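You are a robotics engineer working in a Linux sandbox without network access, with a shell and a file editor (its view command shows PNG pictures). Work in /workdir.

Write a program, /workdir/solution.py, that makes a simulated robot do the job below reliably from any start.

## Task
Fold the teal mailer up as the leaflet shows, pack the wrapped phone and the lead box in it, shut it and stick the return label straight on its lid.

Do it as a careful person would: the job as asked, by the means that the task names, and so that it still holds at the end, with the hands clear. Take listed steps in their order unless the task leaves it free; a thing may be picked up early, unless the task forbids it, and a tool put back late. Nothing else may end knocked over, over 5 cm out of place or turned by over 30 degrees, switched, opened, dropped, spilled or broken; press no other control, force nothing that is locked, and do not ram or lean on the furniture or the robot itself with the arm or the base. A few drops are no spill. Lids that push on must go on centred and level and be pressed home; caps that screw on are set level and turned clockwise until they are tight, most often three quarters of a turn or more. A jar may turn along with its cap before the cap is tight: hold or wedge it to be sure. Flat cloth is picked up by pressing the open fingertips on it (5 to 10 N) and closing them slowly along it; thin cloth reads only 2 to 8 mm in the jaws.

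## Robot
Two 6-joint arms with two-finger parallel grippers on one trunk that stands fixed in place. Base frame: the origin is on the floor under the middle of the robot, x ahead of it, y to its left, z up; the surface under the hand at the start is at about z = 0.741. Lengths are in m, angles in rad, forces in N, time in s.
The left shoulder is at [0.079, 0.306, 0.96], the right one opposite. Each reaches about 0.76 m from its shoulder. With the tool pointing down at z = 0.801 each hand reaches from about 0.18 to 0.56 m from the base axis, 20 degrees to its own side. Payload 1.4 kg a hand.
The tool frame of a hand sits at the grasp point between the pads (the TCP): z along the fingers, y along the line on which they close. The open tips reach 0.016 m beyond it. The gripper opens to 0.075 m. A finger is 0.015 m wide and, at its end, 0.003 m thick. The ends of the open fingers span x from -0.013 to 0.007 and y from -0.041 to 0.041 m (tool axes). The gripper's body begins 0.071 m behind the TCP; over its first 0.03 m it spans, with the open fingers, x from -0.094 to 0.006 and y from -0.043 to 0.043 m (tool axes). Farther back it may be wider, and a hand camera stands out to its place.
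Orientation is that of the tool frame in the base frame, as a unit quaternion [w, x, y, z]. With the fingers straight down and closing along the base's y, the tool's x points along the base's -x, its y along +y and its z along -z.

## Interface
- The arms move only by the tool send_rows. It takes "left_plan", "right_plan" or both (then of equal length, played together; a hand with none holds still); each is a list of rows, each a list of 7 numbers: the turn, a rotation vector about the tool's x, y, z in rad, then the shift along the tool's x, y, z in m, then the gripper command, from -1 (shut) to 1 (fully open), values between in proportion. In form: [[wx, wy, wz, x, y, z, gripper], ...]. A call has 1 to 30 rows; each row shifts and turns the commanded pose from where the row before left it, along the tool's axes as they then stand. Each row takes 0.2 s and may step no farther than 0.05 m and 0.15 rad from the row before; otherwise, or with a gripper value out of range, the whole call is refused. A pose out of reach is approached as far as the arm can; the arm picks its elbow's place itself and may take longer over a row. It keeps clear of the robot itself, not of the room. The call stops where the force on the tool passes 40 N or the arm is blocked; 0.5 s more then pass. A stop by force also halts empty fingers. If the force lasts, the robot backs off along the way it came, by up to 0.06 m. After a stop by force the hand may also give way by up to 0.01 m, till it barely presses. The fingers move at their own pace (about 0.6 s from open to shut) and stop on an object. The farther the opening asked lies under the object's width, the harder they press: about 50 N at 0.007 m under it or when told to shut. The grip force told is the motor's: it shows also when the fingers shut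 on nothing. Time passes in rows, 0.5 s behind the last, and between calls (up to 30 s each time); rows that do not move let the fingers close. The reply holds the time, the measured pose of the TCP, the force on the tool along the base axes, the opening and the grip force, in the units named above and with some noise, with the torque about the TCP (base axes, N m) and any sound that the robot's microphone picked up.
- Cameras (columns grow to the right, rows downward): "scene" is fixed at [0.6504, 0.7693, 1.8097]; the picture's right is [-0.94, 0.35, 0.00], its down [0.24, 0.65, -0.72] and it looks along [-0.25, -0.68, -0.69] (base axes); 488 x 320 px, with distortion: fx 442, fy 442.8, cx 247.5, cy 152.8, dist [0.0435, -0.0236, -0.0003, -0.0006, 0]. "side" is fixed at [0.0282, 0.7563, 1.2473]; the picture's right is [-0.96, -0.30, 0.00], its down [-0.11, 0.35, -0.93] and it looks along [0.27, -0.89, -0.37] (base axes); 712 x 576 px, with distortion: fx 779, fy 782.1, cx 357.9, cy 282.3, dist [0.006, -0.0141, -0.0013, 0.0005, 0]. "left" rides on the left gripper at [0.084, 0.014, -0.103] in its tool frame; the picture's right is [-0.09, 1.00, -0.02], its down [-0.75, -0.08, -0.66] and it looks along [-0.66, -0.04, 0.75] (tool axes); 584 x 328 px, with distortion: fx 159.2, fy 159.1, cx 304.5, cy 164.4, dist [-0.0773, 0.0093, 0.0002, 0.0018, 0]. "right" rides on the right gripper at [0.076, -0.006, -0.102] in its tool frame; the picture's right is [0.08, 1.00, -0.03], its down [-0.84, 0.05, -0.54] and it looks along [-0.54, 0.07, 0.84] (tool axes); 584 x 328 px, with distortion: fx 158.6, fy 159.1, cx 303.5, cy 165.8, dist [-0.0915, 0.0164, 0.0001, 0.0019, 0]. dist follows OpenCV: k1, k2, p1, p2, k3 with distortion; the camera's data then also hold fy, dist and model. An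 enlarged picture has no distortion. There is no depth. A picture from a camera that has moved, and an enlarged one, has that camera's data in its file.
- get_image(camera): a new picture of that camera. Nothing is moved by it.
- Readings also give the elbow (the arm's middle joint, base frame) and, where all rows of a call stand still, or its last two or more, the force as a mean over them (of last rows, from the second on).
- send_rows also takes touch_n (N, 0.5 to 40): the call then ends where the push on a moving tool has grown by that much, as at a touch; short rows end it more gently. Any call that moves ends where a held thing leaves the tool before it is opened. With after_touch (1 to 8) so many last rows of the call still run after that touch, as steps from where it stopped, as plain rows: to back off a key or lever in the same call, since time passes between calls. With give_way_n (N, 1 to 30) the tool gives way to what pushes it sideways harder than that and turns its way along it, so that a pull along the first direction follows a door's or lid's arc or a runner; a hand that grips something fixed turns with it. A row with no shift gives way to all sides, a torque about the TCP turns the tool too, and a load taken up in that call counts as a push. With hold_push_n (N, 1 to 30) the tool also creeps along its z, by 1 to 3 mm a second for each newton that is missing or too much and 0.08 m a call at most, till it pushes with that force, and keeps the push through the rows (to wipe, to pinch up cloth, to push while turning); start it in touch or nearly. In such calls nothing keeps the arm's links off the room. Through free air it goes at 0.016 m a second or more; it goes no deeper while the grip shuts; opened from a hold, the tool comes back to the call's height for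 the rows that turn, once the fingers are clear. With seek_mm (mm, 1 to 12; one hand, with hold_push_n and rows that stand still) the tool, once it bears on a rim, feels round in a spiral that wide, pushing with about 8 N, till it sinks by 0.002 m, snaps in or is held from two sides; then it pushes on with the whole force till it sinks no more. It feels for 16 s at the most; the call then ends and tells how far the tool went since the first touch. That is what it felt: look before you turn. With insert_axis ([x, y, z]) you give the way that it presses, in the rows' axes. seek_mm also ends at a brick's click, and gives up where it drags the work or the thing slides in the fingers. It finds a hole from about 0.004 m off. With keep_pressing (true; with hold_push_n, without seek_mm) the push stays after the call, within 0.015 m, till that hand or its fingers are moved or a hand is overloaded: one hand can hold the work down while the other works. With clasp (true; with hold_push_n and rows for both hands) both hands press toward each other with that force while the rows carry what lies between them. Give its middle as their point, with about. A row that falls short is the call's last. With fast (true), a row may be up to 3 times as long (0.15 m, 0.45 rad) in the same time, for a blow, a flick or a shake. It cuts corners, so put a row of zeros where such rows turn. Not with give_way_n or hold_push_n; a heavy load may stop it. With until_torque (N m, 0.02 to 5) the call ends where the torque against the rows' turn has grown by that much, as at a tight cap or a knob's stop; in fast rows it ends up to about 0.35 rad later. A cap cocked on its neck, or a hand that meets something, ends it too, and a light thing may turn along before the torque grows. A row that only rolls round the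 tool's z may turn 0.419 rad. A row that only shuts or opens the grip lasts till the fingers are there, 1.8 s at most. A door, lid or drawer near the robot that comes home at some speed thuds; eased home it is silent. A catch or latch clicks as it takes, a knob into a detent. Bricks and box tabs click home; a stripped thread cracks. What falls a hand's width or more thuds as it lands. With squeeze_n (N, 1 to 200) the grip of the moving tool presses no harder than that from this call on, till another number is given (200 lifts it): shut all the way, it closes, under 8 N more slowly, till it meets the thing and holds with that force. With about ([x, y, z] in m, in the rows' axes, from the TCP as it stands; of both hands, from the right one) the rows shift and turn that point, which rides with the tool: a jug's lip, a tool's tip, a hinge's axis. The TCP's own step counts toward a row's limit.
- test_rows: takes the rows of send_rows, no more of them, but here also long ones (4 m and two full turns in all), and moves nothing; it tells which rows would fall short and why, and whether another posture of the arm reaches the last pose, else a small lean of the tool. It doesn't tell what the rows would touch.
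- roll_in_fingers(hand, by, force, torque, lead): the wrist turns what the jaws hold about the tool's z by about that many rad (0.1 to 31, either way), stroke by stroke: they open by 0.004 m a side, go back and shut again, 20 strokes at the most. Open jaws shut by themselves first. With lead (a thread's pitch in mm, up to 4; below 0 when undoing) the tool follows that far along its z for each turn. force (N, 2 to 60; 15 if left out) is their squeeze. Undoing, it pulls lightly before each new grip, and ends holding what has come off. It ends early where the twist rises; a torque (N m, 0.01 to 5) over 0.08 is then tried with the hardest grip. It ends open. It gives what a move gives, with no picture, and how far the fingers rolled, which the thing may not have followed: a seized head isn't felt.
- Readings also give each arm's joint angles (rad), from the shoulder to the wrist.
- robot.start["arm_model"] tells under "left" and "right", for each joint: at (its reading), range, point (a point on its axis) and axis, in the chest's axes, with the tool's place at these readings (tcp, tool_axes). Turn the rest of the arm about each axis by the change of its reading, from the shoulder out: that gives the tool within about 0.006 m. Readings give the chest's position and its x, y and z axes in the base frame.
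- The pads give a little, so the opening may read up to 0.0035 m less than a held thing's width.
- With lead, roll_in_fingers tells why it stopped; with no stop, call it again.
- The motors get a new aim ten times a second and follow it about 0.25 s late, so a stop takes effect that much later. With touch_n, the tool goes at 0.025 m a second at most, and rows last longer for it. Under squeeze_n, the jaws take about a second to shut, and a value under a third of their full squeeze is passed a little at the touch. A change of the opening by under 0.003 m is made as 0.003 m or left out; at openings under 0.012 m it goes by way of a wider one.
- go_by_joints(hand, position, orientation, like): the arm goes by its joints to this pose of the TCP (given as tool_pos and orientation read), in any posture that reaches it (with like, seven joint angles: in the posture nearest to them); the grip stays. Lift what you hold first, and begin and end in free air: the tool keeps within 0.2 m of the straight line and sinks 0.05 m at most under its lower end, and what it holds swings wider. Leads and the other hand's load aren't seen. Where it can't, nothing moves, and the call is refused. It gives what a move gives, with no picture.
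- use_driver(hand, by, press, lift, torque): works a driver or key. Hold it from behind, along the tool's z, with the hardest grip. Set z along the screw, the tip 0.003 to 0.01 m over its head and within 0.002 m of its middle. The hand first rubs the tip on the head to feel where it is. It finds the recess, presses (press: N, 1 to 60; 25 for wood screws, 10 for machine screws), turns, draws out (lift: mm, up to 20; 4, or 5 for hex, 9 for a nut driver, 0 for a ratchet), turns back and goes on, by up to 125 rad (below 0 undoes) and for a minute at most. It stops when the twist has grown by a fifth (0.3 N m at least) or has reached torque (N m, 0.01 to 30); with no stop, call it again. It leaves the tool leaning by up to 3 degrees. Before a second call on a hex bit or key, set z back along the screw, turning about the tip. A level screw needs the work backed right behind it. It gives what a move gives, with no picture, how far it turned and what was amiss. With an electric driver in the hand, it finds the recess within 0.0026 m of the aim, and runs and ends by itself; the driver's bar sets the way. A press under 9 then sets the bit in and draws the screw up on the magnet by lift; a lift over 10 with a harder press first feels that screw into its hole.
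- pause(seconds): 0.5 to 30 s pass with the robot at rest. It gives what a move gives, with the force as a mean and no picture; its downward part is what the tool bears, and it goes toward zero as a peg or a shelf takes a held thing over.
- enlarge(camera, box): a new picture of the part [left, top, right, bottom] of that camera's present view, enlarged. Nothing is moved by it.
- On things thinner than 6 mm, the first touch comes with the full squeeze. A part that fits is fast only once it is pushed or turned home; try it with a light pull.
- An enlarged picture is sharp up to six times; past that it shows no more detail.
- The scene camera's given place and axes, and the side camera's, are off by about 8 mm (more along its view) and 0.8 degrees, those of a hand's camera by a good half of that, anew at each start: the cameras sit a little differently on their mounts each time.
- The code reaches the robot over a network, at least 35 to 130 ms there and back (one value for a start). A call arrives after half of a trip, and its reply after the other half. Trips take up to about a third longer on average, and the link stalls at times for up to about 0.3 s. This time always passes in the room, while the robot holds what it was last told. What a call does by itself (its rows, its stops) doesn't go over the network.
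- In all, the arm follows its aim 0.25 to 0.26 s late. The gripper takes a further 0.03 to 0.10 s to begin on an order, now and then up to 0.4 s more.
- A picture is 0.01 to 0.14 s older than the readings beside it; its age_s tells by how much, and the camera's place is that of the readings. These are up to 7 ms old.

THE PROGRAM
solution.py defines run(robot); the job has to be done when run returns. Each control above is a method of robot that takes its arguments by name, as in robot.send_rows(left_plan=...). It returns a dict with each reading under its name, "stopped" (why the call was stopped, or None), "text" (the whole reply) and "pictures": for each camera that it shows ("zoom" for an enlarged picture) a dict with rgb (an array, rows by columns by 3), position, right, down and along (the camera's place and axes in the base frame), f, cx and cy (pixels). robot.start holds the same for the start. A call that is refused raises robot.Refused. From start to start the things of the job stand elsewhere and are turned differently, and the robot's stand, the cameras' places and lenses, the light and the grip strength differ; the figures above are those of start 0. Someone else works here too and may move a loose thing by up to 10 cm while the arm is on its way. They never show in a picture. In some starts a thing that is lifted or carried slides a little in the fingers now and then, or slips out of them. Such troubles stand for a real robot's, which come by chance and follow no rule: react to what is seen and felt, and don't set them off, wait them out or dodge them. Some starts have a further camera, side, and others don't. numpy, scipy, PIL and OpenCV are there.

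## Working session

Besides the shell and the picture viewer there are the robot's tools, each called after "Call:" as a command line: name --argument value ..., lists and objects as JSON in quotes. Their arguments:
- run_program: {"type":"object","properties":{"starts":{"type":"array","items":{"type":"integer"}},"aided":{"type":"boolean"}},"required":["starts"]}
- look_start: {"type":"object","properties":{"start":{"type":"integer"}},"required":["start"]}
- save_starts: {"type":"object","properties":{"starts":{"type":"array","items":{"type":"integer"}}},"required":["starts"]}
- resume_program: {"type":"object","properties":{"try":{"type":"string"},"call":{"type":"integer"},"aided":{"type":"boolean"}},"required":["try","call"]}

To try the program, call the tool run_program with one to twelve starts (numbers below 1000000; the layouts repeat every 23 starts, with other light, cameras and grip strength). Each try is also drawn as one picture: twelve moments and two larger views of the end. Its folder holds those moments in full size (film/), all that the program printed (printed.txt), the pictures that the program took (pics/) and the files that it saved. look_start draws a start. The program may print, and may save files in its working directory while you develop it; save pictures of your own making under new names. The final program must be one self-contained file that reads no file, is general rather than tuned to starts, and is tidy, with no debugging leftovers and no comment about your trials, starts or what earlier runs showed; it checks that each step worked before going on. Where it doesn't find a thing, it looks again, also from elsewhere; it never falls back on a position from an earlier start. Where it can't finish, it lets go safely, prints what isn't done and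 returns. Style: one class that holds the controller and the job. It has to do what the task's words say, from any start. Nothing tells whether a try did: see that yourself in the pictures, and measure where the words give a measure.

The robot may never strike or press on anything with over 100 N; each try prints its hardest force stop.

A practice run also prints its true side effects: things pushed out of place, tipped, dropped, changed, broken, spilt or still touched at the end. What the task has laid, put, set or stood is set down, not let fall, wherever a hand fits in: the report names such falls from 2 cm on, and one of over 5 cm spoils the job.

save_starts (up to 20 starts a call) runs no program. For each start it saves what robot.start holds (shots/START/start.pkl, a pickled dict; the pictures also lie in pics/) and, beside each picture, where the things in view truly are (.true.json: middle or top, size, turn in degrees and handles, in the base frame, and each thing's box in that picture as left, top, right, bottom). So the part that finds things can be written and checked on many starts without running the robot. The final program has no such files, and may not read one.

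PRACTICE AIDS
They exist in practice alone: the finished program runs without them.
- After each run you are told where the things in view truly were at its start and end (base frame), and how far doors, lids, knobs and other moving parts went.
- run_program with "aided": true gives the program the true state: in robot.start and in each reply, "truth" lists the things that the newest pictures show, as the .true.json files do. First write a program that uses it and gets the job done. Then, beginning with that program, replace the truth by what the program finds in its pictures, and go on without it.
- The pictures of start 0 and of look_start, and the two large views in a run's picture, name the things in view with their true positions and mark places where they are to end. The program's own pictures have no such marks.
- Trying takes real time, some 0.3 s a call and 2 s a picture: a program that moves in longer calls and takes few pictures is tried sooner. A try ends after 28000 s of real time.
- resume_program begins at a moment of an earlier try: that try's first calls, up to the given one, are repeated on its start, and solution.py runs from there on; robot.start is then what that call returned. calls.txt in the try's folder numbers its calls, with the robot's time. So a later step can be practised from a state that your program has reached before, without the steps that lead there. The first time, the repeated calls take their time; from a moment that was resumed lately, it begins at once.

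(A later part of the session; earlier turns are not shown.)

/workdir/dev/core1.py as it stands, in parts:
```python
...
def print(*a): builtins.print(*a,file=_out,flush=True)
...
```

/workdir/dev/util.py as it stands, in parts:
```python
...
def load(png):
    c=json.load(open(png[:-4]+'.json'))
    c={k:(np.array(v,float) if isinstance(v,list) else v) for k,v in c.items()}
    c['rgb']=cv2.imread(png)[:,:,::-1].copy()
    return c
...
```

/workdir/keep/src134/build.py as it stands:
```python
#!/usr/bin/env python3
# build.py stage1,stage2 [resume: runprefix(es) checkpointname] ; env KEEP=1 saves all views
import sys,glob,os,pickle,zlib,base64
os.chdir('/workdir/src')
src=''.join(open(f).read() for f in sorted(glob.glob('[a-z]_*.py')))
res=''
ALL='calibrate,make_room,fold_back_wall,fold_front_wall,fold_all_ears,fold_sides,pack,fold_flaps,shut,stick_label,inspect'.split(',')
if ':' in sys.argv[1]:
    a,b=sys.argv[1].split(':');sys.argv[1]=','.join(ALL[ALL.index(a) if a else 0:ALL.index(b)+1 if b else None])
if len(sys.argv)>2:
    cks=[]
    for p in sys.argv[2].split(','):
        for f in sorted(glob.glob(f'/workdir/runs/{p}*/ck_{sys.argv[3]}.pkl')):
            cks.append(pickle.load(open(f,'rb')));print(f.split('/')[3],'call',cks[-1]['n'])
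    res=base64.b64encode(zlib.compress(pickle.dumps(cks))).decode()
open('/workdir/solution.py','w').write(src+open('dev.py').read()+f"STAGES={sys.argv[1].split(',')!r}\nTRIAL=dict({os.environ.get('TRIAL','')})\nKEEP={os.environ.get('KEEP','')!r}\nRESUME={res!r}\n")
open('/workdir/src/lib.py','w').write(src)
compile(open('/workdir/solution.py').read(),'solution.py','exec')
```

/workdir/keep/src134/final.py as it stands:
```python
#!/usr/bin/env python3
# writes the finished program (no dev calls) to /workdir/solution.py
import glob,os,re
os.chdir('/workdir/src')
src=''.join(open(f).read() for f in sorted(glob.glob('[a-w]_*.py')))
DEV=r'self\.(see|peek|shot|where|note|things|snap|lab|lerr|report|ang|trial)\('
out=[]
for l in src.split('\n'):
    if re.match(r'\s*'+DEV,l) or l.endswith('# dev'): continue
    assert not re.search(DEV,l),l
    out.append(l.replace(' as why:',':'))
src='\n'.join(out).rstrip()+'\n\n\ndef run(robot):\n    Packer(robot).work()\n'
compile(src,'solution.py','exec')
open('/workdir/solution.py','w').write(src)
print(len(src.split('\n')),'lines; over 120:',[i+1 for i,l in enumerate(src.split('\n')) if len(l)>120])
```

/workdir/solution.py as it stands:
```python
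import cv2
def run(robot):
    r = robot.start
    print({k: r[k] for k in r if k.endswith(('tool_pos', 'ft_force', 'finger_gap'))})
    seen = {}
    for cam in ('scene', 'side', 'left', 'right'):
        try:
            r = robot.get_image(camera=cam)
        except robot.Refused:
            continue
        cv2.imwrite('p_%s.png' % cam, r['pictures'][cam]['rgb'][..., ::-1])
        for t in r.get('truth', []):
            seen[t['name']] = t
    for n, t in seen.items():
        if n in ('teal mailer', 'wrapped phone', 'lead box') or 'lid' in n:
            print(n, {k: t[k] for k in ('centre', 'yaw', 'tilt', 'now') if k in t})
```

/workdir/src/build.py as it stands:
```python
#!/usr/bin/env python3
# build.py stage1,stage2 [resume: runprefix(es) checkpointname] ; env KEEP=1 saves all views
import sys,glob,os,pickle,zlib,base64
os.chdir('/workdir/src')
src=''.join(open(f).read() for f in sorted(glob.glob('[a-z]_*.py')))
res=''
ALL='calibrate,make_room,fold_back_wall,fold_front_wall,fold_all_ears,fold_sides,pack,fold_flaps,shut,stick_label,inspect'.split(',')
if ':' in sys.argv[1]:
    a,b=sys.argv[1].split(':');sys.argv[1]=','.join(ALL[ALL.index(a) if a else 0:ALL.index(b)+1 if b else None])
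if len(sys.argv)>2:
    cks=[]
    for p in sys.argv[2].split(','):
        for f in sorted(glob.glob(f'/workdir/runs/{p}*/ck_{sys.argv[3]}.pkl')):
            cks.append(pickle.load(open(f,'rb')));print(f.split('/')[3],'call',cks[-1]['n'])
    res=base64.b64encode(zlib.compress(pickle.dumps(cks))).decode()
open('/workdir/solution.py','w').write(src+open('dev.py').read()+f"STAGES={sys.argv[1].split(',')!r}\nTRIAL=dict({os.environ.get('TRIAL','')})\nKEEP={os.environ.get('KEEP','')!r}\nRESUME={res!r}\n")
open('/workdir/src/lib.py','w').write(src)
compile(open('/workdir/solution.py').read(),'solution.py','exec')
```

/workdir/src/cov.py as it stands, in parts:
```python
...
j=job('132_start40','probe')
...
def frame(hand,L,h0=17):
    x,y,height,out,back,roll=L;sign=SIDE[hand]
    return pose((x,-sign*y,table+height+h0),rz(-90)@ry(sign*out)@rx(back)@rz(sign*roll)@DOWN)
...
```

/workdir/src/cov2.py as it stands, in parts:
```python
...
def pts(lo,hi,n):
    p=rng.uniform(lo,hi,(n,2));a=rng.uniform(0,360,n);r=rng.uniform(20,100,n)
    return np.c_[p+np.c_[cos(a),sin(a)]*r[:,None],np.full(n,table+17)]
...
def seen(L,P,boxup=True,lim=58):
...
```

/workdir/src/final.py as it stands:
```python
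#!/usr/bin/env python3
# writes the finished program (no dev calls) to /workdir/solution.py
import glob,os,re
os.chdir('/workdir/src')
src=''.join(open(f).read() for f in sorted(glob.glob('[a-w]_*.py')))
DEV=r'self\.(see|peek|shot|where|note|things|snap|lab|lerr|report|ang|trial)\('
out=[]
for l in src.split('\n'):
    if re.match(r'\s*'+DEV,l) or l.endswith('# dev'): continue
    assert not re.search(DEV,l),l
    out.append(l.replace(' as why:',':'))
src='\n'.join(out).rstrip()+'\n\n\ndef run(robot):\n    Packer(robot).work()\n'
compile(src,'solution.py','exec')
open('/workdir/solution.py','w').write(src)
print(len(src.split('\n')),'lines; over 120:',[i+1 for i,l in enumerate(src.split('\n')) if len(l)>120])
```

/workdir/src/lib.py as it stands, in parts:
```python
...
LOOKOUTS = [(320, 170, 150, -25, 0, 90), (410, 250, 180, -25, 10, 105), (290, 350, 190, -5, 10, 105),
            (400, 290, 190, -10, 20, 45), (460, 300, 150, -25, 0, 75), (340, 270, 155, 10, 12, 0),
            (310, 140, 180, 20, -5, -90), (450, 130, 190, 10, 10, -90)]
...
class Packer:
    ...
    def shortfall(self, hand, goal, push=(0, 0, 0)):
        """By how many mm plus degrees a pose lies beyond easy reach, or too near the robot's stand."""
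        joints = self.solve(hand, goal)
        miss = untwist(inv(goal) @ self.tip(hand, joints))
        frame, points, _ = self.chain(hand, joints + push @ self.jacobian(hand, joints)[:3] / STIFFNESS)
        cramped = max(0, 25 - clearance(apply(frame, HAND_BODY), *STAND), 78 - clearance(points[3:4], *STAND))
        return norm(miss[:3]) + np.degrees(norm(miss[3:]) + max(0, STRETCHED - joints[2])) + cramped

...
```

```bash
cd /workdir/src; ./build.py calibrate:inspect >/dev/null; cd ..; dev/T <<'E'
from cov2 import *
base=sum(seen(L,A) for L in LOOKOUTS['left']);print('aside',(base>=2).mean(),(base>=3).mean(),[round(j.shortfall('left',frame('left',L,h)),1) for L in FAR_LOOKOUTS for h in (17,75)])
S=[]
for f in glob.glob('/workdir/shots/*/pics/*.true.json')+glob.glob('/workdir/shots/*/*.true.json'):
    d=json.load(open(f));d=d if isinstance(d,list) else d.get('things',d.get('truth'))
    S+=[tuple(t['centre'][:2]) for t in d if t['name'] in ('wrapped phone','lead box')]
S=1e3*np.array(sorted(set(S)));print(len(S),S.min(0),S.max(0))
B=np.vstack([pts(s-1,s+1,5) for s in S])
base=sum(seen(L,B,False,65) for L in LOOKOUTS['left']);print('start moved',(base>=2).mean(),(base>=3).mean())
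E
cd src; ./final.py; cp ../solution.py ../keep/final137.py; wc -l ../solution.py
```

```text
aside 0.9955555555555555 0.9755555555555555 [np.float64(0.0), np.float64(0.0), np.float64(0.0), np.float64(0.0), np.float64(0.0), np.float64(0.0), np.float64(0.0), np.float64(0.0), np.float64(0.0), np.float64(0.0)]
46 [236.  28.] [748. 365.]
start moved 0.9882447665056361 0.9507246376811594
2008 lines; over 120: []
2007 ../solution.py
```

Call:
run_program --starts '[304,312,313,314,315,316,317,318,319,320,321,322]'

```text
start 304: the program ran to its end; ended at 1201 s after 705 calls; force stops 0; side effects: none; picture: runs/137_start304/film.png
truly, at the start (base frame, m): teal mailer middle [0.491, 0.044, 0.747], turned -100.0 degrees; wrapped phone middle [0.649, 0.201, 0.756], turned -59.0 degrees; teal mailer inside top [0.495, 0.043, 0.748], turned -100.0 degrees; lead box middle [0.503, 0.232, 0.758], turned 179.0 degrees; return label middle [0.56, -0.257, 0.821], turned -119.0 degrees; teal mailer right front ear middle [0.39, -0.053, 0.748], turned to -0.0 degrees (shut 90.0, open 0.0); teal mailer front wall middle [0.408, 0.058, 0.747], turned to 0.0 degrees (shut 90.0, open 0.0); teal mailer right wall top middle [0.465, -0.105, 0.747], turned to -0.0 degrees (shut 90.0, open 0.0); teal mailer right inner wall middle [0.46, -0.135, 0.747], turned to -0.0 degrees (shut 90.0, open 0.0); teal mailer right outer wall middle [0.471, -0.074, 0.747], turned to -0.0 degrees (shut 90.0, open 0.0); teal mailer right back ear middle [0.554, -0.082, 0.747], turned to 0.0 degrees (shut 90.0, open 0.0); teal mailer left front ear middle [0.428, 0.17, 0.747], turned to -0.0 degrees (shut 90.0, open 0.0); teal mailer back wall middle [0.575, 0.029, 0.747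], turned to -0.0 degrees (shut 90.0, open 0.0); teal mailer left outer wall middle [0.512, 0.162, 0.747], turned to -0.0 degrees (shut 90.0, open 0.0); green wide plug middle [0.3, -0.436, 0.751], turned -175.0 degrees; teal mailer left inner wall middle [0.522, 0.223, 0.747], turned to -0.0 degrees (shut 90.0, open 0.0)
truly, at the end (base frame, m): teal mailer middle [0.424, 0.105, 0.747], turned -92.0 degrees; wrapped phone middle [0.436, 0.109, 0.757], turned -93.0 degrees; teal mailer inside top [0.428, 0.105, 0.748], turned -92.0 degrees; lead box middle [0.427, 0.108, 0.775], turned -94.0 degrees; return label middle [0.424, 0.086, 0.805], turned -92.0 degrees; teal mailer right wall top middle [0.42, 0.016, 0.805], turned to 88.4 degrees (shut 90.0, open 0.0); teal mailer left wall top middle [0.428, 0.194, 0.806], turned to 88.1 degrees (shut 90.0, open 0.0); teal mailer right front ear middle [0.388, 0.018, 0.775], turned to 89.5 degrees (shut 90.0, open 0.0); teal mailer left front ear middle [0.396, 0.195, 0.775], turned to 89.5 degrees (shut 90.0, open 0.0); teal mailer right outer wall middle [0.42, 0.014, 0.777], turned to 89.6 degrees (shut 90.0, open 0.0); teal mailer right lid wing middle [0.42, 0.022, 0.782], turned to 88.9 degrees (shut 90.0, open 0.0); teal mailer right inner wall middle [0.42, 0.019, 0.777], turned to 91.5 degrees (shut 90.0, open 0.0); teal mailer left outer wall middle [0.428, 0.196, 0.777], turned to 89.6 degrees (shut 90.0, open 0.0); teal mailer left lid wing middle [0.427, 0.187, 0.782], turned to 92.1 degrees (shut 90.0, open 0.0); teal mailer left inner wall middle [0.428, 0.191, 0.777], turned to 91.9 degrees (shut 90.0, open 0.0); teal mailer right back ear middle [0.451, 0.015, 0.774], turned to 89.5 degrees (shut 90.0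, open 0.0)
truly, parts that move: teal mailer right front ear turns from 90 (shut) to 0 (open) degrees: -0 at the start, -6.9 to 147.7 on the way, 89.5 at the end; teal mailer front wall turns from 90 (shut) to 0 (open) degrees: 0 at the start, 0 to 141.1 on the way, 89.4 at the end; teal mailer right wall top turns from 90 (shut) to 0 (open) degrees: -0 at the start, -0 to 101.5 on the way, 88.4 at the end; teal mailer right inner wall turns from 90 (shut) to 0 (open) degrees: -0 at the start, -0 to 103.5 on the way, 91.5 at the end; teal mailer right outer wall turns from 90 (shut) to 0 (open) degrees: -0 at the start, -0 to 90.4 on the way, 89.6 at the end; teal mailer right back ear turns from 90 (shut) to 0 (open) degrees: 0 at the start, -7.7 to 151.3 on the way, 89.5 at the end; teal mailer left front ear turns from 90 (shut) to 0 (open) degrees: -0 at the start, -6.9 to 152.3 on the way, 89.5 at the end; teal mailer back wall turns from 90 (shut) to 0 (open) degrees: -0 at the start, -0 to 148.4 on the way, 90.7 at the end
The mailer is folded, packed, shut and labelled.

start 312: the program ran to its end; ended at 1233 s after 713 calls; force stops 0; side effects: none; picture: runs/137_start312/film.png
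truly, at the start (base frame, m): teal mailer middle [0.369, -0.085, 0.74], turned -91.0 degrees; wrapped phone middle [0.63, 0.156, 0.747], turned -166.0 degrees; teal mailer inside top [0.373, -0.085, 0.741], turned -91.0 degrees; lead box middle [0.42, 0.243, 0.748], turned -94.0 degrees; return label middle [0.586, -0.318, 0.814], turned -114.0 degrees; teal mailer left inner wall middle [0.371, 0.097, 0.74], turned to 0.0 degrees (shut 90.0, open 0.0); teal mailer left wall top middle [0.371, 0.066, 0.74], turned to 0.0 degrees (shut 90.0, open 0.0); teal mailer left front ear middle [0.287, 0.029, 0.74], turned to -0.0 degrees (shut 90.0, open 0.0); teal mailer left outer wall middle [0.37, 0.035, 0.74], turned to -0.0 degrees (shut 90.0, open 0.0); teal mailer right outer wall middle [0.367, -0.205, 0.74], turned to -0.0 degrees (shut 90.0, open 0.0); teal mailer right wall top middle [0.367, -0.236, 0.74], turned to 0.0 degrees (shut 90.0, open 0.0); teal mailer right front ear middle [0.284, -0.197, 0.74], turned to -0.0 degrees (shut 90.0, open 0.0); teal mailer right inner wall middle [0.366, -0.267, 0.74], turned to 0.0 degrees (shut 90.0, open 0.0); teal mailer left back ear middle [0.453, 0.027, 0.74], turned to 0.0 degrees (shut 90.0, open 0.0); teal mailer right back ear middle [0.45, -0.199, 0.74], turned to 0.0 degrees (shut 90.0, open 0.0); teal mailer front wall middle [0.284, -0.084, 0.74], turned to 0.0 degrees (shut 90.0, open 0.0)
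truly, at the end (base frame, m): teal mailer middle [0.432, 0.085, 0.74], turned -91.0 degrees; wrapped phone middle [0.44, 0.085, 0.749], turned -93.0 degrees; teal mailer inside top [0.436, 0.085, 0.741], turned -91.0 degrees; lead box middle [0.436, 0.089, 0.767], turned -92.0 degrees; return label middle [0.435, 0.064, 0.797], turned -92.0 degrees; teal mailer left wall top middle [0.434, 0.174, 0.798], turned to 88.0 degrees (shut 90.0, open 0.0); teal mailer right wall top middle [0.43, -0.004, 0.797], turned to 95.6 degrees (shut 90.0, open 0.0); teal mailer left front ear middle [0.402, 0.174, 0.767], turned to 89.5 degrees (shut 90.0, open 0.0); teal mailer right front ear middle [0.398, -0.003, 0.767], turned to 89.5 degrees (shut 90.0, open 0.0); teal mailer left outer wall middle [0.434, 0.176, 0.769], turned to 89.6 degrees (shut 90.0, open 0.0); teal mailer right outer wall middle [0.43, -0.006, 0.769], turned to 89.6 degrees (shut 90.0, open 0.0); teal mailer left lid wing middle [0.433, 0.168, 0.774], turned to 89.2 degrees (shut 90.0, open 0.0); teal mailer left inner wall middle [0.434, 0.171, 0.769], turned to 92.0 degrees (shut 90.0, open 0.0); teal mailer right lid wing middle [0.43, 0.003, 0.774], turned to 91.1 degrees (shut 90.0, open 0.0); teal mailer right inner wall middle [0.43, -0.001, 0.769], turned to 83.7 degrees (shut 90.0, open 0.0); teal mailer left back ear middle [0.465, 0.173, 0.767], turned to 89.5 degrees (shut 90.0, open 0.0)
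truly, parts that move: teal mailer left inner wall turns from 90 (shut) to 0 (open) degrees: 0 at the start, 0 to 106 on the way, 92 at the end; teal mailer left wall top turns from 90 (shut) to 0 (open) degrees: 0 at the start, 0 to 101.8 on the way, 88 at the end; teal mailer left front ear turns from 90 (shut) to 0 (open) degrees: -0 at the start, -18.4 to 153.2 on the way, 89.5 at the end; teal mailer left outer wall turns from 90 (shut) to 0 (open) degrees: -0 at the start, -0 to 90.4 on the way, 89.6 at the end; teal mailer right outer wall turns from 90 (shut) to 0 (open) degrees: -0 at the start, -0 to 90.4 on the way, 89.6 at the end; teal mailer right wall top turns from 90 (shut) to 0 (open) degrees: 0 at the start, 0 to 102.1 on the way, 95.6 at the end; teal mailer right front ear turns from 90 (shut) to 0 (open) degrees: -0 at the start, -18.4 to 154.6 on the way, 89.5 at the end; teal mailer right inner wall turns from 90 (shut) to 0 (open) degrees: 0 at the start, 0 to 105.6 on the way, 83.7 at the end
The mailer is folded, packed, shut and labelled.

start 313: the program ran to its end; ended at 1182 s after 683 calls; force stops 0; side effects: none; picture: runs/137_start313/film.png
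truly, at the start (base frame, m): teal mailer middle [0.36, -0.04, 0.737], turned -100.0 degrees; wrapped phone middle [0.601, 0.161, 0.744], turned -140.0 degrees; teal mailer inside top [0.364, -0.041, 0.738], turned -100.0 degrees; lead box middle [0.392, 0.243, 0.745], turned -154.0 degrees; return label middle [0.521, -0.296, 0.811], turned -110.0 degrees; teal mailer right outer wall middle [0.339, -0.159, 0.737], turned to -0.0 degrees (shut 90.0, open 0.0); teal mailer right front ear middle [0.258, -0.137, 0.737], turned to -0.0 degrees (shut 90.0, open 0.0); teal mailer right wall top middle [0.334, -0.189, 0.737], turned to 0.0 degrees (shut 90.0, open 0.0); teal mailer front wall middle [0.277, -0.026, 0.737], turned to 0.0 degrees (shut 90.0, open 0.0); teal mailer right inner wall middle [0.329, -0.22, 0.737], turned to 0.0 degrees (shut 90.0, open 0.0); teal mailer left front ear middle [0.297, 0.085, 0.737], turned to -0.0 degrees (shut 90.0, open 0.0); teal mailer right back ear middle [0.423, -0.166, 0.737], turned to 0.0 degrees (shut 90.0, open 0.0); teal mailer left wall top middle [0.386, 0.109, 0.737], turned to 0.0 degrees (shut 90.0, open 0.0); teal mailer left outer wall middle [0.381, 0.078, 0.737], turned to -0.0 degrees (shut 90.0, open 0.0); teal mailer left inner wall middle [0.391, 0.139, 0.737], turned to 0.0 degrees (shut 90.0, open 0.0); teal mailer back wall middle [0.444, -0.055, 0.737], turned to -0.0 degrees (shut 90.0, open 0.0)
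truly, at the end (base frame, m): teal mailer middle [0.423, 0.106, 0.737], turned -96.0 degrees; wrapped phone middle [0.433, 0.106, 0.746], turned -95.0 degrees; teal mailer inside top [0.427, 0.106, 0.738], turned -96.0 degrees; lead box middle [0.432, 0.105, 0.764], turned -95.0 degrees; return label middle [0.423, 0.089, 0.794], turned -94.0 degrees; teal mailer left wall top middle [0.432, 0.194, 0.795], turned to 89.0 degrees (shut 90.0, open 0.0); teal mailer right wall top middle [0.414, 0.018, 0.795], turned to 88.7 degrees (shut 90.0, open 0.0); teal mailer left front ear middle [0.4, 0.197, 0.764], turned to 89.5 degrees (shut 90.0, open 0.0); teal mailer right front ear middle [0.383, 0.021, 0.764], turned to 89.5 degrees (shut 90.0, open 0.0); teal mailer left outer wall middle [0.432, 0.197, 0.766], turned to 89.6 degrees (shut 90.0, open 0.0); teal mailer right outer wall middle [0.414, 0.015, 0.766], turned to 89.6 degrees (shut 90.0, open 0.0); teal mailer left lid wing middle [0.431, 0.188, 0.771], turned to 90.3 degrees (shut 90.0, open 0.0); teal mailer left inner wall middle [0.432, 0.192, 0.766], turned to 91.0 degrees (shut 90.0, open 0.0); teal mailer right lid wing middle [0.414, 0.024, 0.771], turned to 89.5 degrees (shut 90.0, open 0.0); teal mailer right inner wall middle [0.414, 0.02, 0.766], turned to 91.3 degrees (shut 90.0, open 0.0); teal mailer left back ear middle [0.463, 0.191, 0.764], turned to 89.5 degrees (shut 90.0, open 0.0)
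truly, parts that move: teal mailer right outer wall turns from 90 (shut) to 0 (open) degrees: -0 at the start, -0 to 90.4 on the way, 89.6 at the end; teal mailer right front ear turns from 90 (shut) to 0 (open) degrees: -0 at the start, -10.6 to 148.9 on the way, 89.5 at the end; teal mailer right wall top turns from 90 (shut) to 0 (open) degrees: 0 at the start, 0 to 104.4 on the way, 88.7 at the end; teal mailer front wall turns from 90 (shut) to 0 (open) degrees: 0 at the start, 0 to 143 on the way, 89.4 at the end; teal mailer right inner wall turns from 90 (shut) to 0 (open) degrees: 0 at the start, 0 to 106.2 on the way, 91.3 at the end; teal mailer left front ear turns from 90 (shut) to 0 (open) degrees: -0 at the start, -10.6 to 153.4 on the way, 89.5 at the end; teal mailer right back ear turns from 90 (shut) to 0 (open) degrees: 0 at the start, -7.2 to 149.4 on the way, 89.5 at the end; teal mailer left wall top turns from 90 (shut) to 0 (open) degrees: 0 at the start, 0 to 100 on the way, 89 at the end
The mailer is folded, packed, shut and labelled.

start 314: the program ran to its end; ended at 1382 s after 803 calls; force stops 0; side effects: none; picture: runs/137_start314/film.png
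truly, at the start (base frame, m): teal mailer middle [0.271, -0.124, 0.732], turned -86.0 degrees; wrapped phone middle [0.458, 0.111, 0.739], turned -6.0 degrees; teal mailer inside top [0.275, -0.124, 0.733], turned -86.0 degrees; lead box middle [0.359, 0.219, 0.741], turned -130.0 degrees; return label middle [0.378, -0.382, 0.806], turned -110.0 degrees; label feeder middle [0.414, -0.395, 0.768], turned -110.0 degrees; teal mailer left wall top middle [0.259, 0.027, 0.732], turned to 0.0 degrees (shut 90.0, open 0.0); teal mailer left inner wall middle [0.257, 0.058, 0.732], turned to 0.0 degrees (shut 90.0, open 0.0); teal mailer left outer wall middle [0.262, -0.004, 0.732], turned to -0.0 degrees (shut 90.0, open 0.0); teal mailer right back ear middle [0.363, -0.23, 0.732], turned to 0.0 degrees (shut 90.0, open 0.0); teal mailer left back ear middle [0.345, -0.005, 0.732], turned to 0.0 degrees (shut 90.0, open 0.0); teal mailer right inner wall middle [0.285, -0.306, 0.732], turned to 0.0 degrees (shut 90.0, open 0.0); teal mailer left front ear middle [0.179, -0.018, 0.732], turned to -0.0 degrees (shut 90.0, open 0.0); teal mailer right lid wing middle [0.449, -0.215, 0.732], turned to 0.0 degrees (shut 90.0, open 0.0); teal mailer right wall top middle [0.283, -0.275, 0.732], turned to 0.0 degrees (shut 90.0, open 0.0); teal mailer right outer wall middle [0.28, -0.244, 0.732], turned to -0.0 degrees (shut 90.0, open 0.0)
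truly, at the end (base frame, m): teal mailer middle [0.415, 0.073, 0.732], turned -92.0 degrees; wrapped phone middle [0.436, 0.08, 0.741], turned -89.0 degrees; teal mailer inside top [0.419, 0.073, 0.733], turned -92.0 degrees; lead box middle [0.431, 0.08, 0.76], turned -91.0 degrees; return label middle [0.416, 0.051, 0.789], turned -92.0 degrees; teal mailer left wall top middle [0.419, 0.162, 0.79], turned to 90.1 degrees (shut 90.0, open 0.0); teal mailer right wall top middle [0.412, -0.015, 0.79], turned to 88.5 degrees (shut 90.0, open 0.0); teal mailer left front ear middle [0.387, 0.163, 0.759], turned to 89.5 degrees (shut 90.0, open 0.0); teal mailer right front ear middle [0.38, -0.014, 0.759], turned to 89.5 degrees (shut 90.0, open 0.0); teal mailer left outer wall middle [0.419, 0.164, 0.761], turned to 89.5 degrees (shut 90.0, open 0.0); teal mailer left lid wing middle [0.418, 0.156, 0.766], turned to 88.8 degrees (shut 90.0, open 0.0); teal mailer right outer wall middle [0.412, -0.018, 0.761], turned to 89.5 degrees (shut 90.0, open 0.0); teal mailer left inner wall middle [0.419, 0.159, 0.761], turned to 89.4 degrees (shut 90.0, open 0.0); teal mailer right inner wall middle [0.412, -0.013, 0.761], turned to 91.0 degrees (shut 90.0, open 0.0); teal mailer right lid wing middle [0.412, -0.007, 0.766], turned to 95.5 degrees (shut 90.0, open 0.0); teal mailer left back ear middle [0.45, 0.16, 0.759], turned to 89.5 degrees (shut 90.0, open 0.0)
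truly, parts that move: teal mailer left wall top turns from 90 (shut) to 0 (open) degrees: 0 at the start, 0 to 102 on the way, 90.1 at the end; teal mailer left inner wall turns from 90 (shut) to 0 (open) degrees: 0 at the start, 0 to 105 on the way, 89.4 at the end; teal mailer left outer wall turns from 90 (shut) to 0 (open) degrees: -0 at the start, -0 to 90.4 on the way, 89.5 at the end; teal mailer right back ear turns from 90 (shut) to 0 (open) degrees: 0 at the start, -8.7 to 150.8 on the way, 89.5 at the end; teal mailer left back ear turns from 90 (shut) to 0 (open) degrees: 0 at the start, -19.4 to 145.4 on the way, 89.5 at the end; teal mailer right inner wall turns from 90 (shut) to 0 (open) degrees: 0 at the start, 0 to 106.5 on the way, 91 at the end; teal mailer left front ear turns from 90 (shut) to 0 (open) degrees: -0 at the start, -11.7 to 158 on the way, 89.5 at the end; teal mailer right lid wing turns from 90 (shut) to 0 (open) degrees: 0 at the start, -4.3 to 163.3 on the way, 95.5 at the end
The mailer is folded, packed, shut and labelled.

start 315: the program ran to its end; ended at 1211 s after 708 calls; force stops 0; side effects: none; picture: runs/137_start315/film.png
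truly, at the start (base frame, m): teal mailer middle [0.328, -0.124, 0.746], turned -95.0 degrees; wrapped phone middle [0.524, 0.088, 0.753], turned 173.0 degrees; teal mailer inside top [0.332, -0.124, 0.747], turned -95.0 degrees; lead box middle [0.403, 0.163, 0.755], turned -1.0 degrees; return label middle [0.457, -0.393, 0.82], turned -75.0 degrees; teal mailer right outer wall middle [0.317, -0.243, 0.746], turned to -0.0 degrees (shut 90.0, open 0.0); teal mailer right wall top middle [0.314, -0.275, 0.746], turned to 0.0 degrees (shut 90.0, open 0.0); teal mailer right back ear middle [0.401, -0.244, 0.746], turned to 0.0 degrees (shut 90.0, open 0.0); teal mailer right inner wall middle [0.312, -0.305, 0.746], turned to 0.0 degrees (shut 90.0, open 0.0); teal mailer right front ear middle [0.235, -0.229, 0.746], turned to -0.0 degrees (shut 90.0, open 0.0); teal mailer back wall middle [0.413, -0.132, 0.746], turned to -0.0 degrees (shut 90.0, open 0.0); teal mailer front wall middle [0.244, -0.116, 0.746], turned to 0.0 degrees (shut 90.0, open 0.0); teal mailer right lid wing middle [0.489, -0.243, 0.746], turned to 0.0 degrees (shut 90.0, open 0.0); teal mailer lid middle [0.497, -0.139, 0.746], turned to -0.0 degrees (shut 90.0, open 0.0); label feeder middle [0.493, -0.383, 0.782], turned -75.0 degrees; teal mailer left outer wall middle [0.339, -0.005, 0.746], turned to -0.0 degrees (shut 90.0, open 0.0)
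truly, at the end (base frame, m): teal mailer middle [0.435, 0.07, 0.745], turned -91.0 degrees; wrapped phone middle [0.436, 0.071, 0.755], turned 89.0 degrees; teal mailer inside top [0.439, 0.07, 0.746], turned -91.0 degrees; lead box middle [0.435, 0.07, 0.774], turned -91.0 degrees; return label middle [0.436, 0.047, 0.803], turned -91.0 degrees; teal mailer left wall top middle [0.437, 0.159, 0.804], turned to 89.2 degrees (shut 90.0, open 0.0); teal mailer right wall top middle [0.433, -0.019, 0.804], turned to 88.1 degrees (shut 90.0, open 0.0); teal mailer left front ear middle [0.405, 0.159, 0.773], turned to 89.5 degrees (shut 90.0, open 0.0); teal mailer right front ear middle [0.402, -0.018, 0.773], turned to 89.5 degrees (shut 90.0, open 0.0); teal mailer left outer wall middle [0.437, 0.161, 0.775], turned to 89.6 degrees (shut 90.0, open 0.0); teal mailer right outer wall middle [0.433, -0.021, 0.775], turned to 89.6 degrees (shut 90.0, open 0.0); teal mailer right lid wing middle [0.433, -0.013, 0.78], turned to 88.3 degrees (shut 90.0, open 0.0); teal mailer left lid wing middle [0.437, 0.152, 0.78], turned to 90.8 degrees (shut 90.0, open 0.0); teal mailer left inner wall middle [0.437, 0.156, 0.775], turned to 90.7 degrees (shut 90.0, open 0.0); teal mailer right inner wall middle [0.433, -0.016, 0.775], turned to 91.9 degrees (shut 90.0, open 0.0); teal mailer left back ear middle [0.468, 0.158, 0.773], turned to 89.5 degrees (shut 90.0, open 0.0)
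truly, parts that move: teal mailer right outer wall turns from 90 (shut) to 0 (open) degrees: -0 at the start, -0 to 90.4 on the way, 89.6 at the end; teal mailer right wall top turns from 90 (shut) to 0 (open) degrees: 0 at the start, 0 to 103.1 on the way, 88.1 at the end; teal mailer right back ear turns from 90 (shut) to 0 (open) degrees: 0 at the start, -10.3 to 151.7 on the way, 89.5 at the end; teal mailer right inner wall turns from 90 (shut) to 0 (open) degrees: 0 at the start, 0 to 108.1 on the way, 91.9 at the end; teal mailer right front ear turns from 90 (shut) to 0 (open) degrees: -0 at the start, -18 to 154.8 on the way, 89.5 at the end; teal mailer back wall turns from 90 (shut) to 0 (open) degrees: -0 at the start, -0 to 151.1 on the way, 90.7 at the end; teal mailer front wall turns from 90 (shut) to 0 (open) degrees: 0 at the start, 0 to 145.8 on the way, 89.4 at the end; teal mailer right lid wing turns from 90 (shut) to 0 (open) degrees: 0 at the start, -3.4 to 152.9 on the way, 88.3 at the end
The mailer is folded, packed, shut and labelled.

start 316: the program ran to its end; ended at 1202 s after 712 calls; force stops 0; side effects: none; picture: runs/137_start316/film.png
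truly, at the start (base frame, m): teal mailer middle [0.326, -0.106, 0.735], turned -107.0 degrees; wrapped phone middle [0.552, 0.179, 0.743], turned -81.0 degrees; teal mailer inside top [0.33, -0.107, 0.736], turned -107.0 degrees; lead box middle [0.452, 0.144, 0.744], turned -60.0 degrees; return label middle [0.547, -0.322, 0.809], turned -118.0 degrees; teal mailer right back ear middle [0.373, -0.239, 0.735], turned to 0.0 degrees (shut 90.0, open 0.0); teal mailer right outer wall middle [0.291, -0.221, 0.735], turned to -0.0 degrees (shut 90.0, open 0.0); teal mailer right wall top middle [0.282, -0.251, 0.735], turned to 0.0 degrees (shut 90.0, open 0.0); teal mailer back wall middle [0.408, -0.131, 0.735], turned to -0.0 degrees (shut 90.0, open 0.0); teal mailer right inner wall middle [0.273, -0.28, 0.735], turned to 0.0 degrees (shut 90.0, open 0.0); teal mailer right lid wing middle [0.459, -0.256, 0.735], turned to 0.0 degrees (shut 90.0, open 0.0); teal mailer right front ear middle [0.213, -0.19, 0.735], turned to -0.0 degrees (shut 90.0, open 0.0); teal mailer lid middle [0.488, -0.156, 0.735], turned to -0.0 degrees (shut 90.0, open 0.0); teal mailer front wall middle [0.245, -0.081, 0.735], turned to 0.0 degrees (shut 90.0, open 0.0); teal mailer left back ear middle [0.439, -0.023, 0.735], turned to 0.0 degrees (shut 90.0, open 0.0); teal mailer left outer wall middle [0.361, 0.008, 0.735], turned to -0.0 degrees (shut 90.0, open 0.0)
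truly, at the end (base frame, m): teal mailer middle [0.437, 0.086, 0.735], turned -91.0 degrees; wrapped phone middle [0.444, 0.085, 0.745], turned -91.0 degrees; teal mailer inside top [0.441, 0.086, 0.736], turned -91.0 degrees; lead box middle [0.445, 0.082, 0.763], turned -91.0 degrees; return label middle [0.437, 0.067, 0.793], turned -90.0 degrees; teal mailer left wall top middle [0.438, 0.175, 0.793], turned to 95.3 degrees (shut 90.0, open 0.0); teal mailer right wall top middle [0.435, -0.002, 0.794], turned to 87.8 degrees (shut 90.0, open 0.0); teal mailer left front ear middle [0.406, 0.175, 0.763], turned to 89.5 degrees (shut 90.0, open 0.0); teal mailer right front ear middle [0.404, -0.002, 0.763], turned to 89.5 degrees (shut 90.0, open 0.0); teal mailer left outer wall middle [0.438, 0.177, 0.765], turned to 89.6 degrees (shut 90.0, open 0.0); teal mailer left lid wing middle [0.437, 0.169, 0.77], turned to 89.7 degrees (shut 90.0, open 0.0); teal mailer right outer wall middle [0.435, -0.005, 0.765], turned to 89.6 degrees (shut 90.0, open 0.0); teal mailer left inner wall middle [0.438, 0.172, 0.764], turned to 84.3 degrees (shut 90.0, open 0.0); teal mailer right lid wing middle [0.435, 0.003, 0.77], turned to 88.4 degrees (shut 90.0, open 0.0); teal mailer right inner wall middle [0.435, 0.0, 0.765], turned to 92.1 degrees (shut 90.0, open 0.0); teal mailer left back ear middle [0.469, 0.175, 0.762], turned to 89.5 degrees (shut 90.0, open 0.0)
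truly, parts that move: teal mailer right back ear turns from 90 (shut) to 0 (open) degrees: 0 at the start, -9.9 to 149.5 on the way, 89.5 at the end; teal mailer right outer wall turns from 90 (shut) to 0 (open) degrees: -0 at the start, -0 to 90.4 on the way, 89.6 at the end; teal mailer right wall top turns from 90 (shut) to 0 (open) degrees: 0 at the start, 0 to 102.9 on the way, 87.8 at the end; teal mailer back wall turns from 90 (shut) to 0 (open) degrees: -0 at the start, -0 to 151.1 on the way, 90.8 at the end; teal mailer right inner wall turns from 90 (shut) to 0 (open) degrees: 0 at the start, 0 to 106.5 on the way, 92.1 at the end; teal mailer right lid wing turns from 90 (shut) to 0 (open) degrees: 0 at the start, -3.9 to 155.5 on the way, 88.4 at the end; teal mailer right front ear turns from 90 (shut) to 0 (open) degrees: -0 at the start, -17.2 to 148.9 on the way, 89.5 at the end; teal mailer lid turns from 90 (shut) to 0 (open) degrees: -0 at the start, -9.8 to 91.5 on the way, 91.4 at the end
The mailer is folded, packed, shut and labelled.

start 317: the program ran to its end; ended at 1264 s after 734 calls; force stops 0; side effects: none; picture: runs/137_start317/film.png
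truly, at the start (base frame, m): teal mailer middle [0.338, -0.105, 0.734], turned -84.0 degrees; wrapped phone middle [0.634, 0.13, 0.741], turned 22.0 degrees; teal mailer inside top [0.342, -0.104, 0.735], turned -84.0 degrees; lead box middle [0.483, 0.156, 0.743], turned -136.0 degrees; return label middle [0.488, -0.373, 0.808], turned -86.0 degrees; teal mailer left inner wall middle [0.318, 0.076, 0.734], turned to 0.0 degrees (shut 90.0, open 0.0); teal mailer left wall top middle [0.321, 0.046, 0.734], turned to 0.0 degrees (shut 90.0, open 0.0); teal mailer left outer wall middle [0.324, 0.015, 0.734], turned to -0.0 degrees (shut 90.0, open 0.0); teal mailer left back ear middle [0.408, 0.017, 0.734], turned to 0.0 degrees (shut 90.0, open 0.0); teal mailer left front ear middle [0.242, -0.001, 0.734], turned to -0.0 degrees (shut 90.0, open 0.0); teal mailer right outer wall middle [0.351, -0.224, 0.734], turned to -0.0 degrees (shut 90.0, open 0.0); teal mailer right wall top middle [0.354, -0.255, 0.734], turned to 0.0 degrees (shut 90.0, open 0.0); teal mailer right front ear middle [0.267, -0.226, 0.734], turned to -0.0 degrees (shut 90.0, open 0.0); teal mailer right inner wall middle [0.358, -0.286, 0.734], turned to 0.0 degrees (shut 90.0, open 0.0); teal mailer right back ear middle [0.433, -0.208, 0.734], turned to 0.0 degrees (shut 90.0, open 0.0); teal mailer front wall middle [0.254, -0.114, 0.734], turned to 0.0 degrees (shut 90.0, open 0.0)
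truly, at the end (base frame, m): teal mailer middle [0.456, 0.072, 0.734], turned -100.0 degrees; wrapped phone middle [0.455, 0.058, 0.743], turned 75.0 degrees; teal mailer inside top [0.46, 0.071, 0.735], turned -100.0 degrees; lead box middle [0.456, 0.064, 0.762], turned -103.0 degrees; return label middle [0.488, -0.373, 0.808], turned -86.0 degrees; teal mailer left wall top middle [0.472, 0.159, 0.792], turned to 89.1 degrees (shut 90.0, open 0.0); teal mailer right wall top middle [0.44, -0.015, 0.792], turned to 88.9 degrees (shut 90.0, open 0.0); teal mailer left front ear middle [0.44, 0.165, 0.762], turned to 89.5 degrees (shut 90.0, open 0.0); teal mailer left lid wing middle [0.467, 0.154, 0.781], turned to 90.8 degrees (shut 90.0, open 0.0); teal mailer right front ear middle [0.409, -0.009, 0.762], turned to 89.5 degrees (shut 90.0, open 0.0); teal mailer right lid wing middle [0.438, -0.008, 0.781], turned to 89.9 degrees (shut 90.0, open 0.0); teal mailer left outer wall middle [0.472, 0.162, 0.763], turned to 89.5 degrees (shut 90.0, open 0.0); teal mailer left inner wall middle [0.471, 0.157, 0.763], turned to 90.7 degrees (shut 90.0, open 0.0); teal mailer right outer wall middle [0.44, -0.017, 0.763], turned to 89.6 degrees (shut 90.0, open 0.0); teal mailer right inner wall middle [0.441, -0.013, 0.763], turned to 90.9 degrees (shut 90.0, open 0.0); teal mailer left back ear middle [0.503, 0.154, 0.761], turned to 89.5 degrees (shut 90.0, open 0.0)
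truly, parts that move: teal mailer left inner wall turns from 90 (shut) to 0 (open) degrees: 0 at the start, 0 to 107.5 on the way, 90.7 at the end; teal mailer left wall top turns from 90 (shut) to 0 (open) degrees: 0 at the start, 0 to 97.9 on the way, 89.1 at the end; teal mailer left outer wall turns from 90 (shut) to 0 (open) degrees: -0 at the start, -0 to 90.4 on the way, 89.5 at the end; teal mailer left back ear turns from 90 (shut) to 0 (open) degrees: 0 at the start, -17.4 to 153.9 on the way, 89.5 at the end; teal mailer left front ear turns from 90 (shut) to 0 (open) degrees: -0 at the start, -18.9 to 145.9 on the way, 89.5 at the end; teal mailer right outer wall turns from 90 (shut) to 0 (open) degrees: -0 at the start, -0 to 90.4 on the way, 89.6 at the end; teal mailer right wall top turns from 90 (shut) to 0 (open) degrees: 0 at the start, 0 to 102.7 on the way, 88.9 at the end; teal mailer right front ear turns from 90 (shut) to 0 (open) degrees: -0 at the start, -18.9 to 154.7 on the way, 89.5 at the end
Stopped: the lid would not stay folded. Not done: shut the lid, stick on the return label, check the parcel.

start 318: the program ran to its end; ended at 1174 s after 720 calls; force stops 0; side effects: none; picture: runs/137_start318/film.png
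truly, at the start (base frame, m): teal mailer middle [0.451, -0.035, 0.749], turned -102.0 degrees; wrapped phone middle [0.607, 0.134, 0.757], turned -123.0 degrees; teal mailer inside top [0.455, -0.035, 0.75], turned -102.0 degrees; lead box middle [0.342, 0.175, 0.757], turned -96.0 degrees; return label middle [0.564, -0.318, 0.823], turned -109.0 degrees; teal mailer left front ear middle [0.392, 0.093, 0.749], turned to -0.0 degrees (shut 90.0, open 0.0); teal mailer front wall middle [0.368, -0.017, 0.749], turned to 0.0 degrees (shut 90.0, open 0.0); teal mailer right front ear middle [0.346, -0.128, 0.749], turned to -0.0 degrees (shut 90.0, open 0.0); teal mailer left outer wall middle [0.475, 0.083, 0.749], turned to -0.0 degrees (shut 90.0, open 0.0); teal mailer left wall top middle [0.482, 0.113, 0.749], turned to -0.0 degrees (shut 90.0, open 0.0); teal mailer left inner wall middle [0.488, 0.144, 0.749], turned to -0.0 degrees (shut 90.0, open 0.0); teal mailer right wall top middle [0.42, -0.183, 0.749], turned to -0.0 degrees (shut 90.0, open 0.0); teal mailer right outer wall middle [0.426, -0.152, 0.749], turned to -0.0 degrees (shut 90.0, open 0.0); teal mailer right inner wall middle [0.413, -0.213, 0.749], turned to -0.0 degrees (shut 90.0, open 0.0); teal mailer left back ear middle [0.556, 0.059, 0.749], turned to -0.0 degrees (shut 90.0, open 0.0); teal mailer right back ear middle [0.509, -0.162, 0.749], turned to 0.0 degrees (shut 90.0, open 0.0)
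truly, at the end (base frame, m): teal mailer middle [0.428, 0.077, 0.749], turned -96.0 degrees; wrapped phone middle [0.437, 0.077, 0.758], turned -97.0 degrees; teal mailer inside top [0.432, 0.077, 0.75], turned -96.0 degrees; lead box middle [0.433, 0.08, 0.776], turned -97.0 degrees; return label middle [0.432, 0.062, 0.806], turned -94.0 degrees; teal mailer left wall top middle [0.437, 0.165, 0.807], turned to 88.4 degrees (shut 90.0, open 0.0); teal mailer right wall top middle [0.42, -0.011, 0.807], turned to 88.1 degrees (shut 90.0, open 0.0); teal mailer left front ear middle [0.406, 0.168, 0.776], turned to 89.5 degrees (shut 90.0, open 0.0); teal mailer right front ear middle [0.388, -0.008, 0.776], turned to 89.5 degrees (shut 90.0, open 0.0); teal mailer left outer wall middle [0.438, 0.168, 0.778], turned to 89.6 degrees (shut 90.0, open 0.0); teal mailer right outer wall middle [0.419, -0.013, 0.778], turned to 89.6 degrees (shut 90.0, open 0.0); teal mailer left lid wing middle [0.436, 0.159, 0.783], turned to 90.6 degrees (shut 90.0, open 0.0); teal mailer left inner wall middle [0.437, 0.163, 0.778], turned to 91.5 degrees (shut 90.0, open 0.0); teal mailer right lid wing middle [0.42, -0.005, 0.783], turned to 88.6 degrees (shut 90.0, open 0.0); teal mailer right inner wall middle [0.42, -0.009, 0.778], turned to 91.9 degrees (shut 90.0, open 0.0); teal mailer left back ear middle [0.468, 0.162, 0.776], turned to 89.5 degrees (shut 90.0, open 0.0)
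truly, parts that move: teal mailer left front ear turns from 90 (shut) to 0 (open) degrees: -0 at the start, -12.9 to 154.3 on the way, 89.5 at the end; teal mailer front wall turns from 90 (shut) to 0 (open) degrees: 0 at the start, 0 to 144.1 on the way, 89.3 at the end; teal mailer right front ear turns from 90 (shut) to 0 (open) degrees: -0 at the start, -12.9 to 146.6 on the way, 89.5 at the end; teal mailer left outer wall turns from 90 (shut) to 0 (open) degrees: -0 at the start, -0 to 90.4 on the way, 89.6 at the end; teal mailer left wall top turns from 90 (shut) to 0 (open) degrees: -0 at the start, -0 to 102.2 on the way, 88.4 at the end; teal mailer left inner wall turns from 90 (shut) to 0 (open) degrees: -0 at the start, -0 to 106.8 on the way, 91.5 at the end; teal mailer right wall top turns from 90 (shut) to 0 (open) degrees: -0 at the start, -0 to 103.1 on the way, 88.1 at the end; teal mailer right outer wall turns from 90 (shut) to 0 (open) degrees: -0 at the start, -0 to 90.4 on the way, 89.6 at the end
The mailer is folded, packed, shut and labelled.

start 319: the program ran to its end; ended at 1160 s after 689 calls; force stops 0; side effects: none; picture: runs/137_start319/film.png
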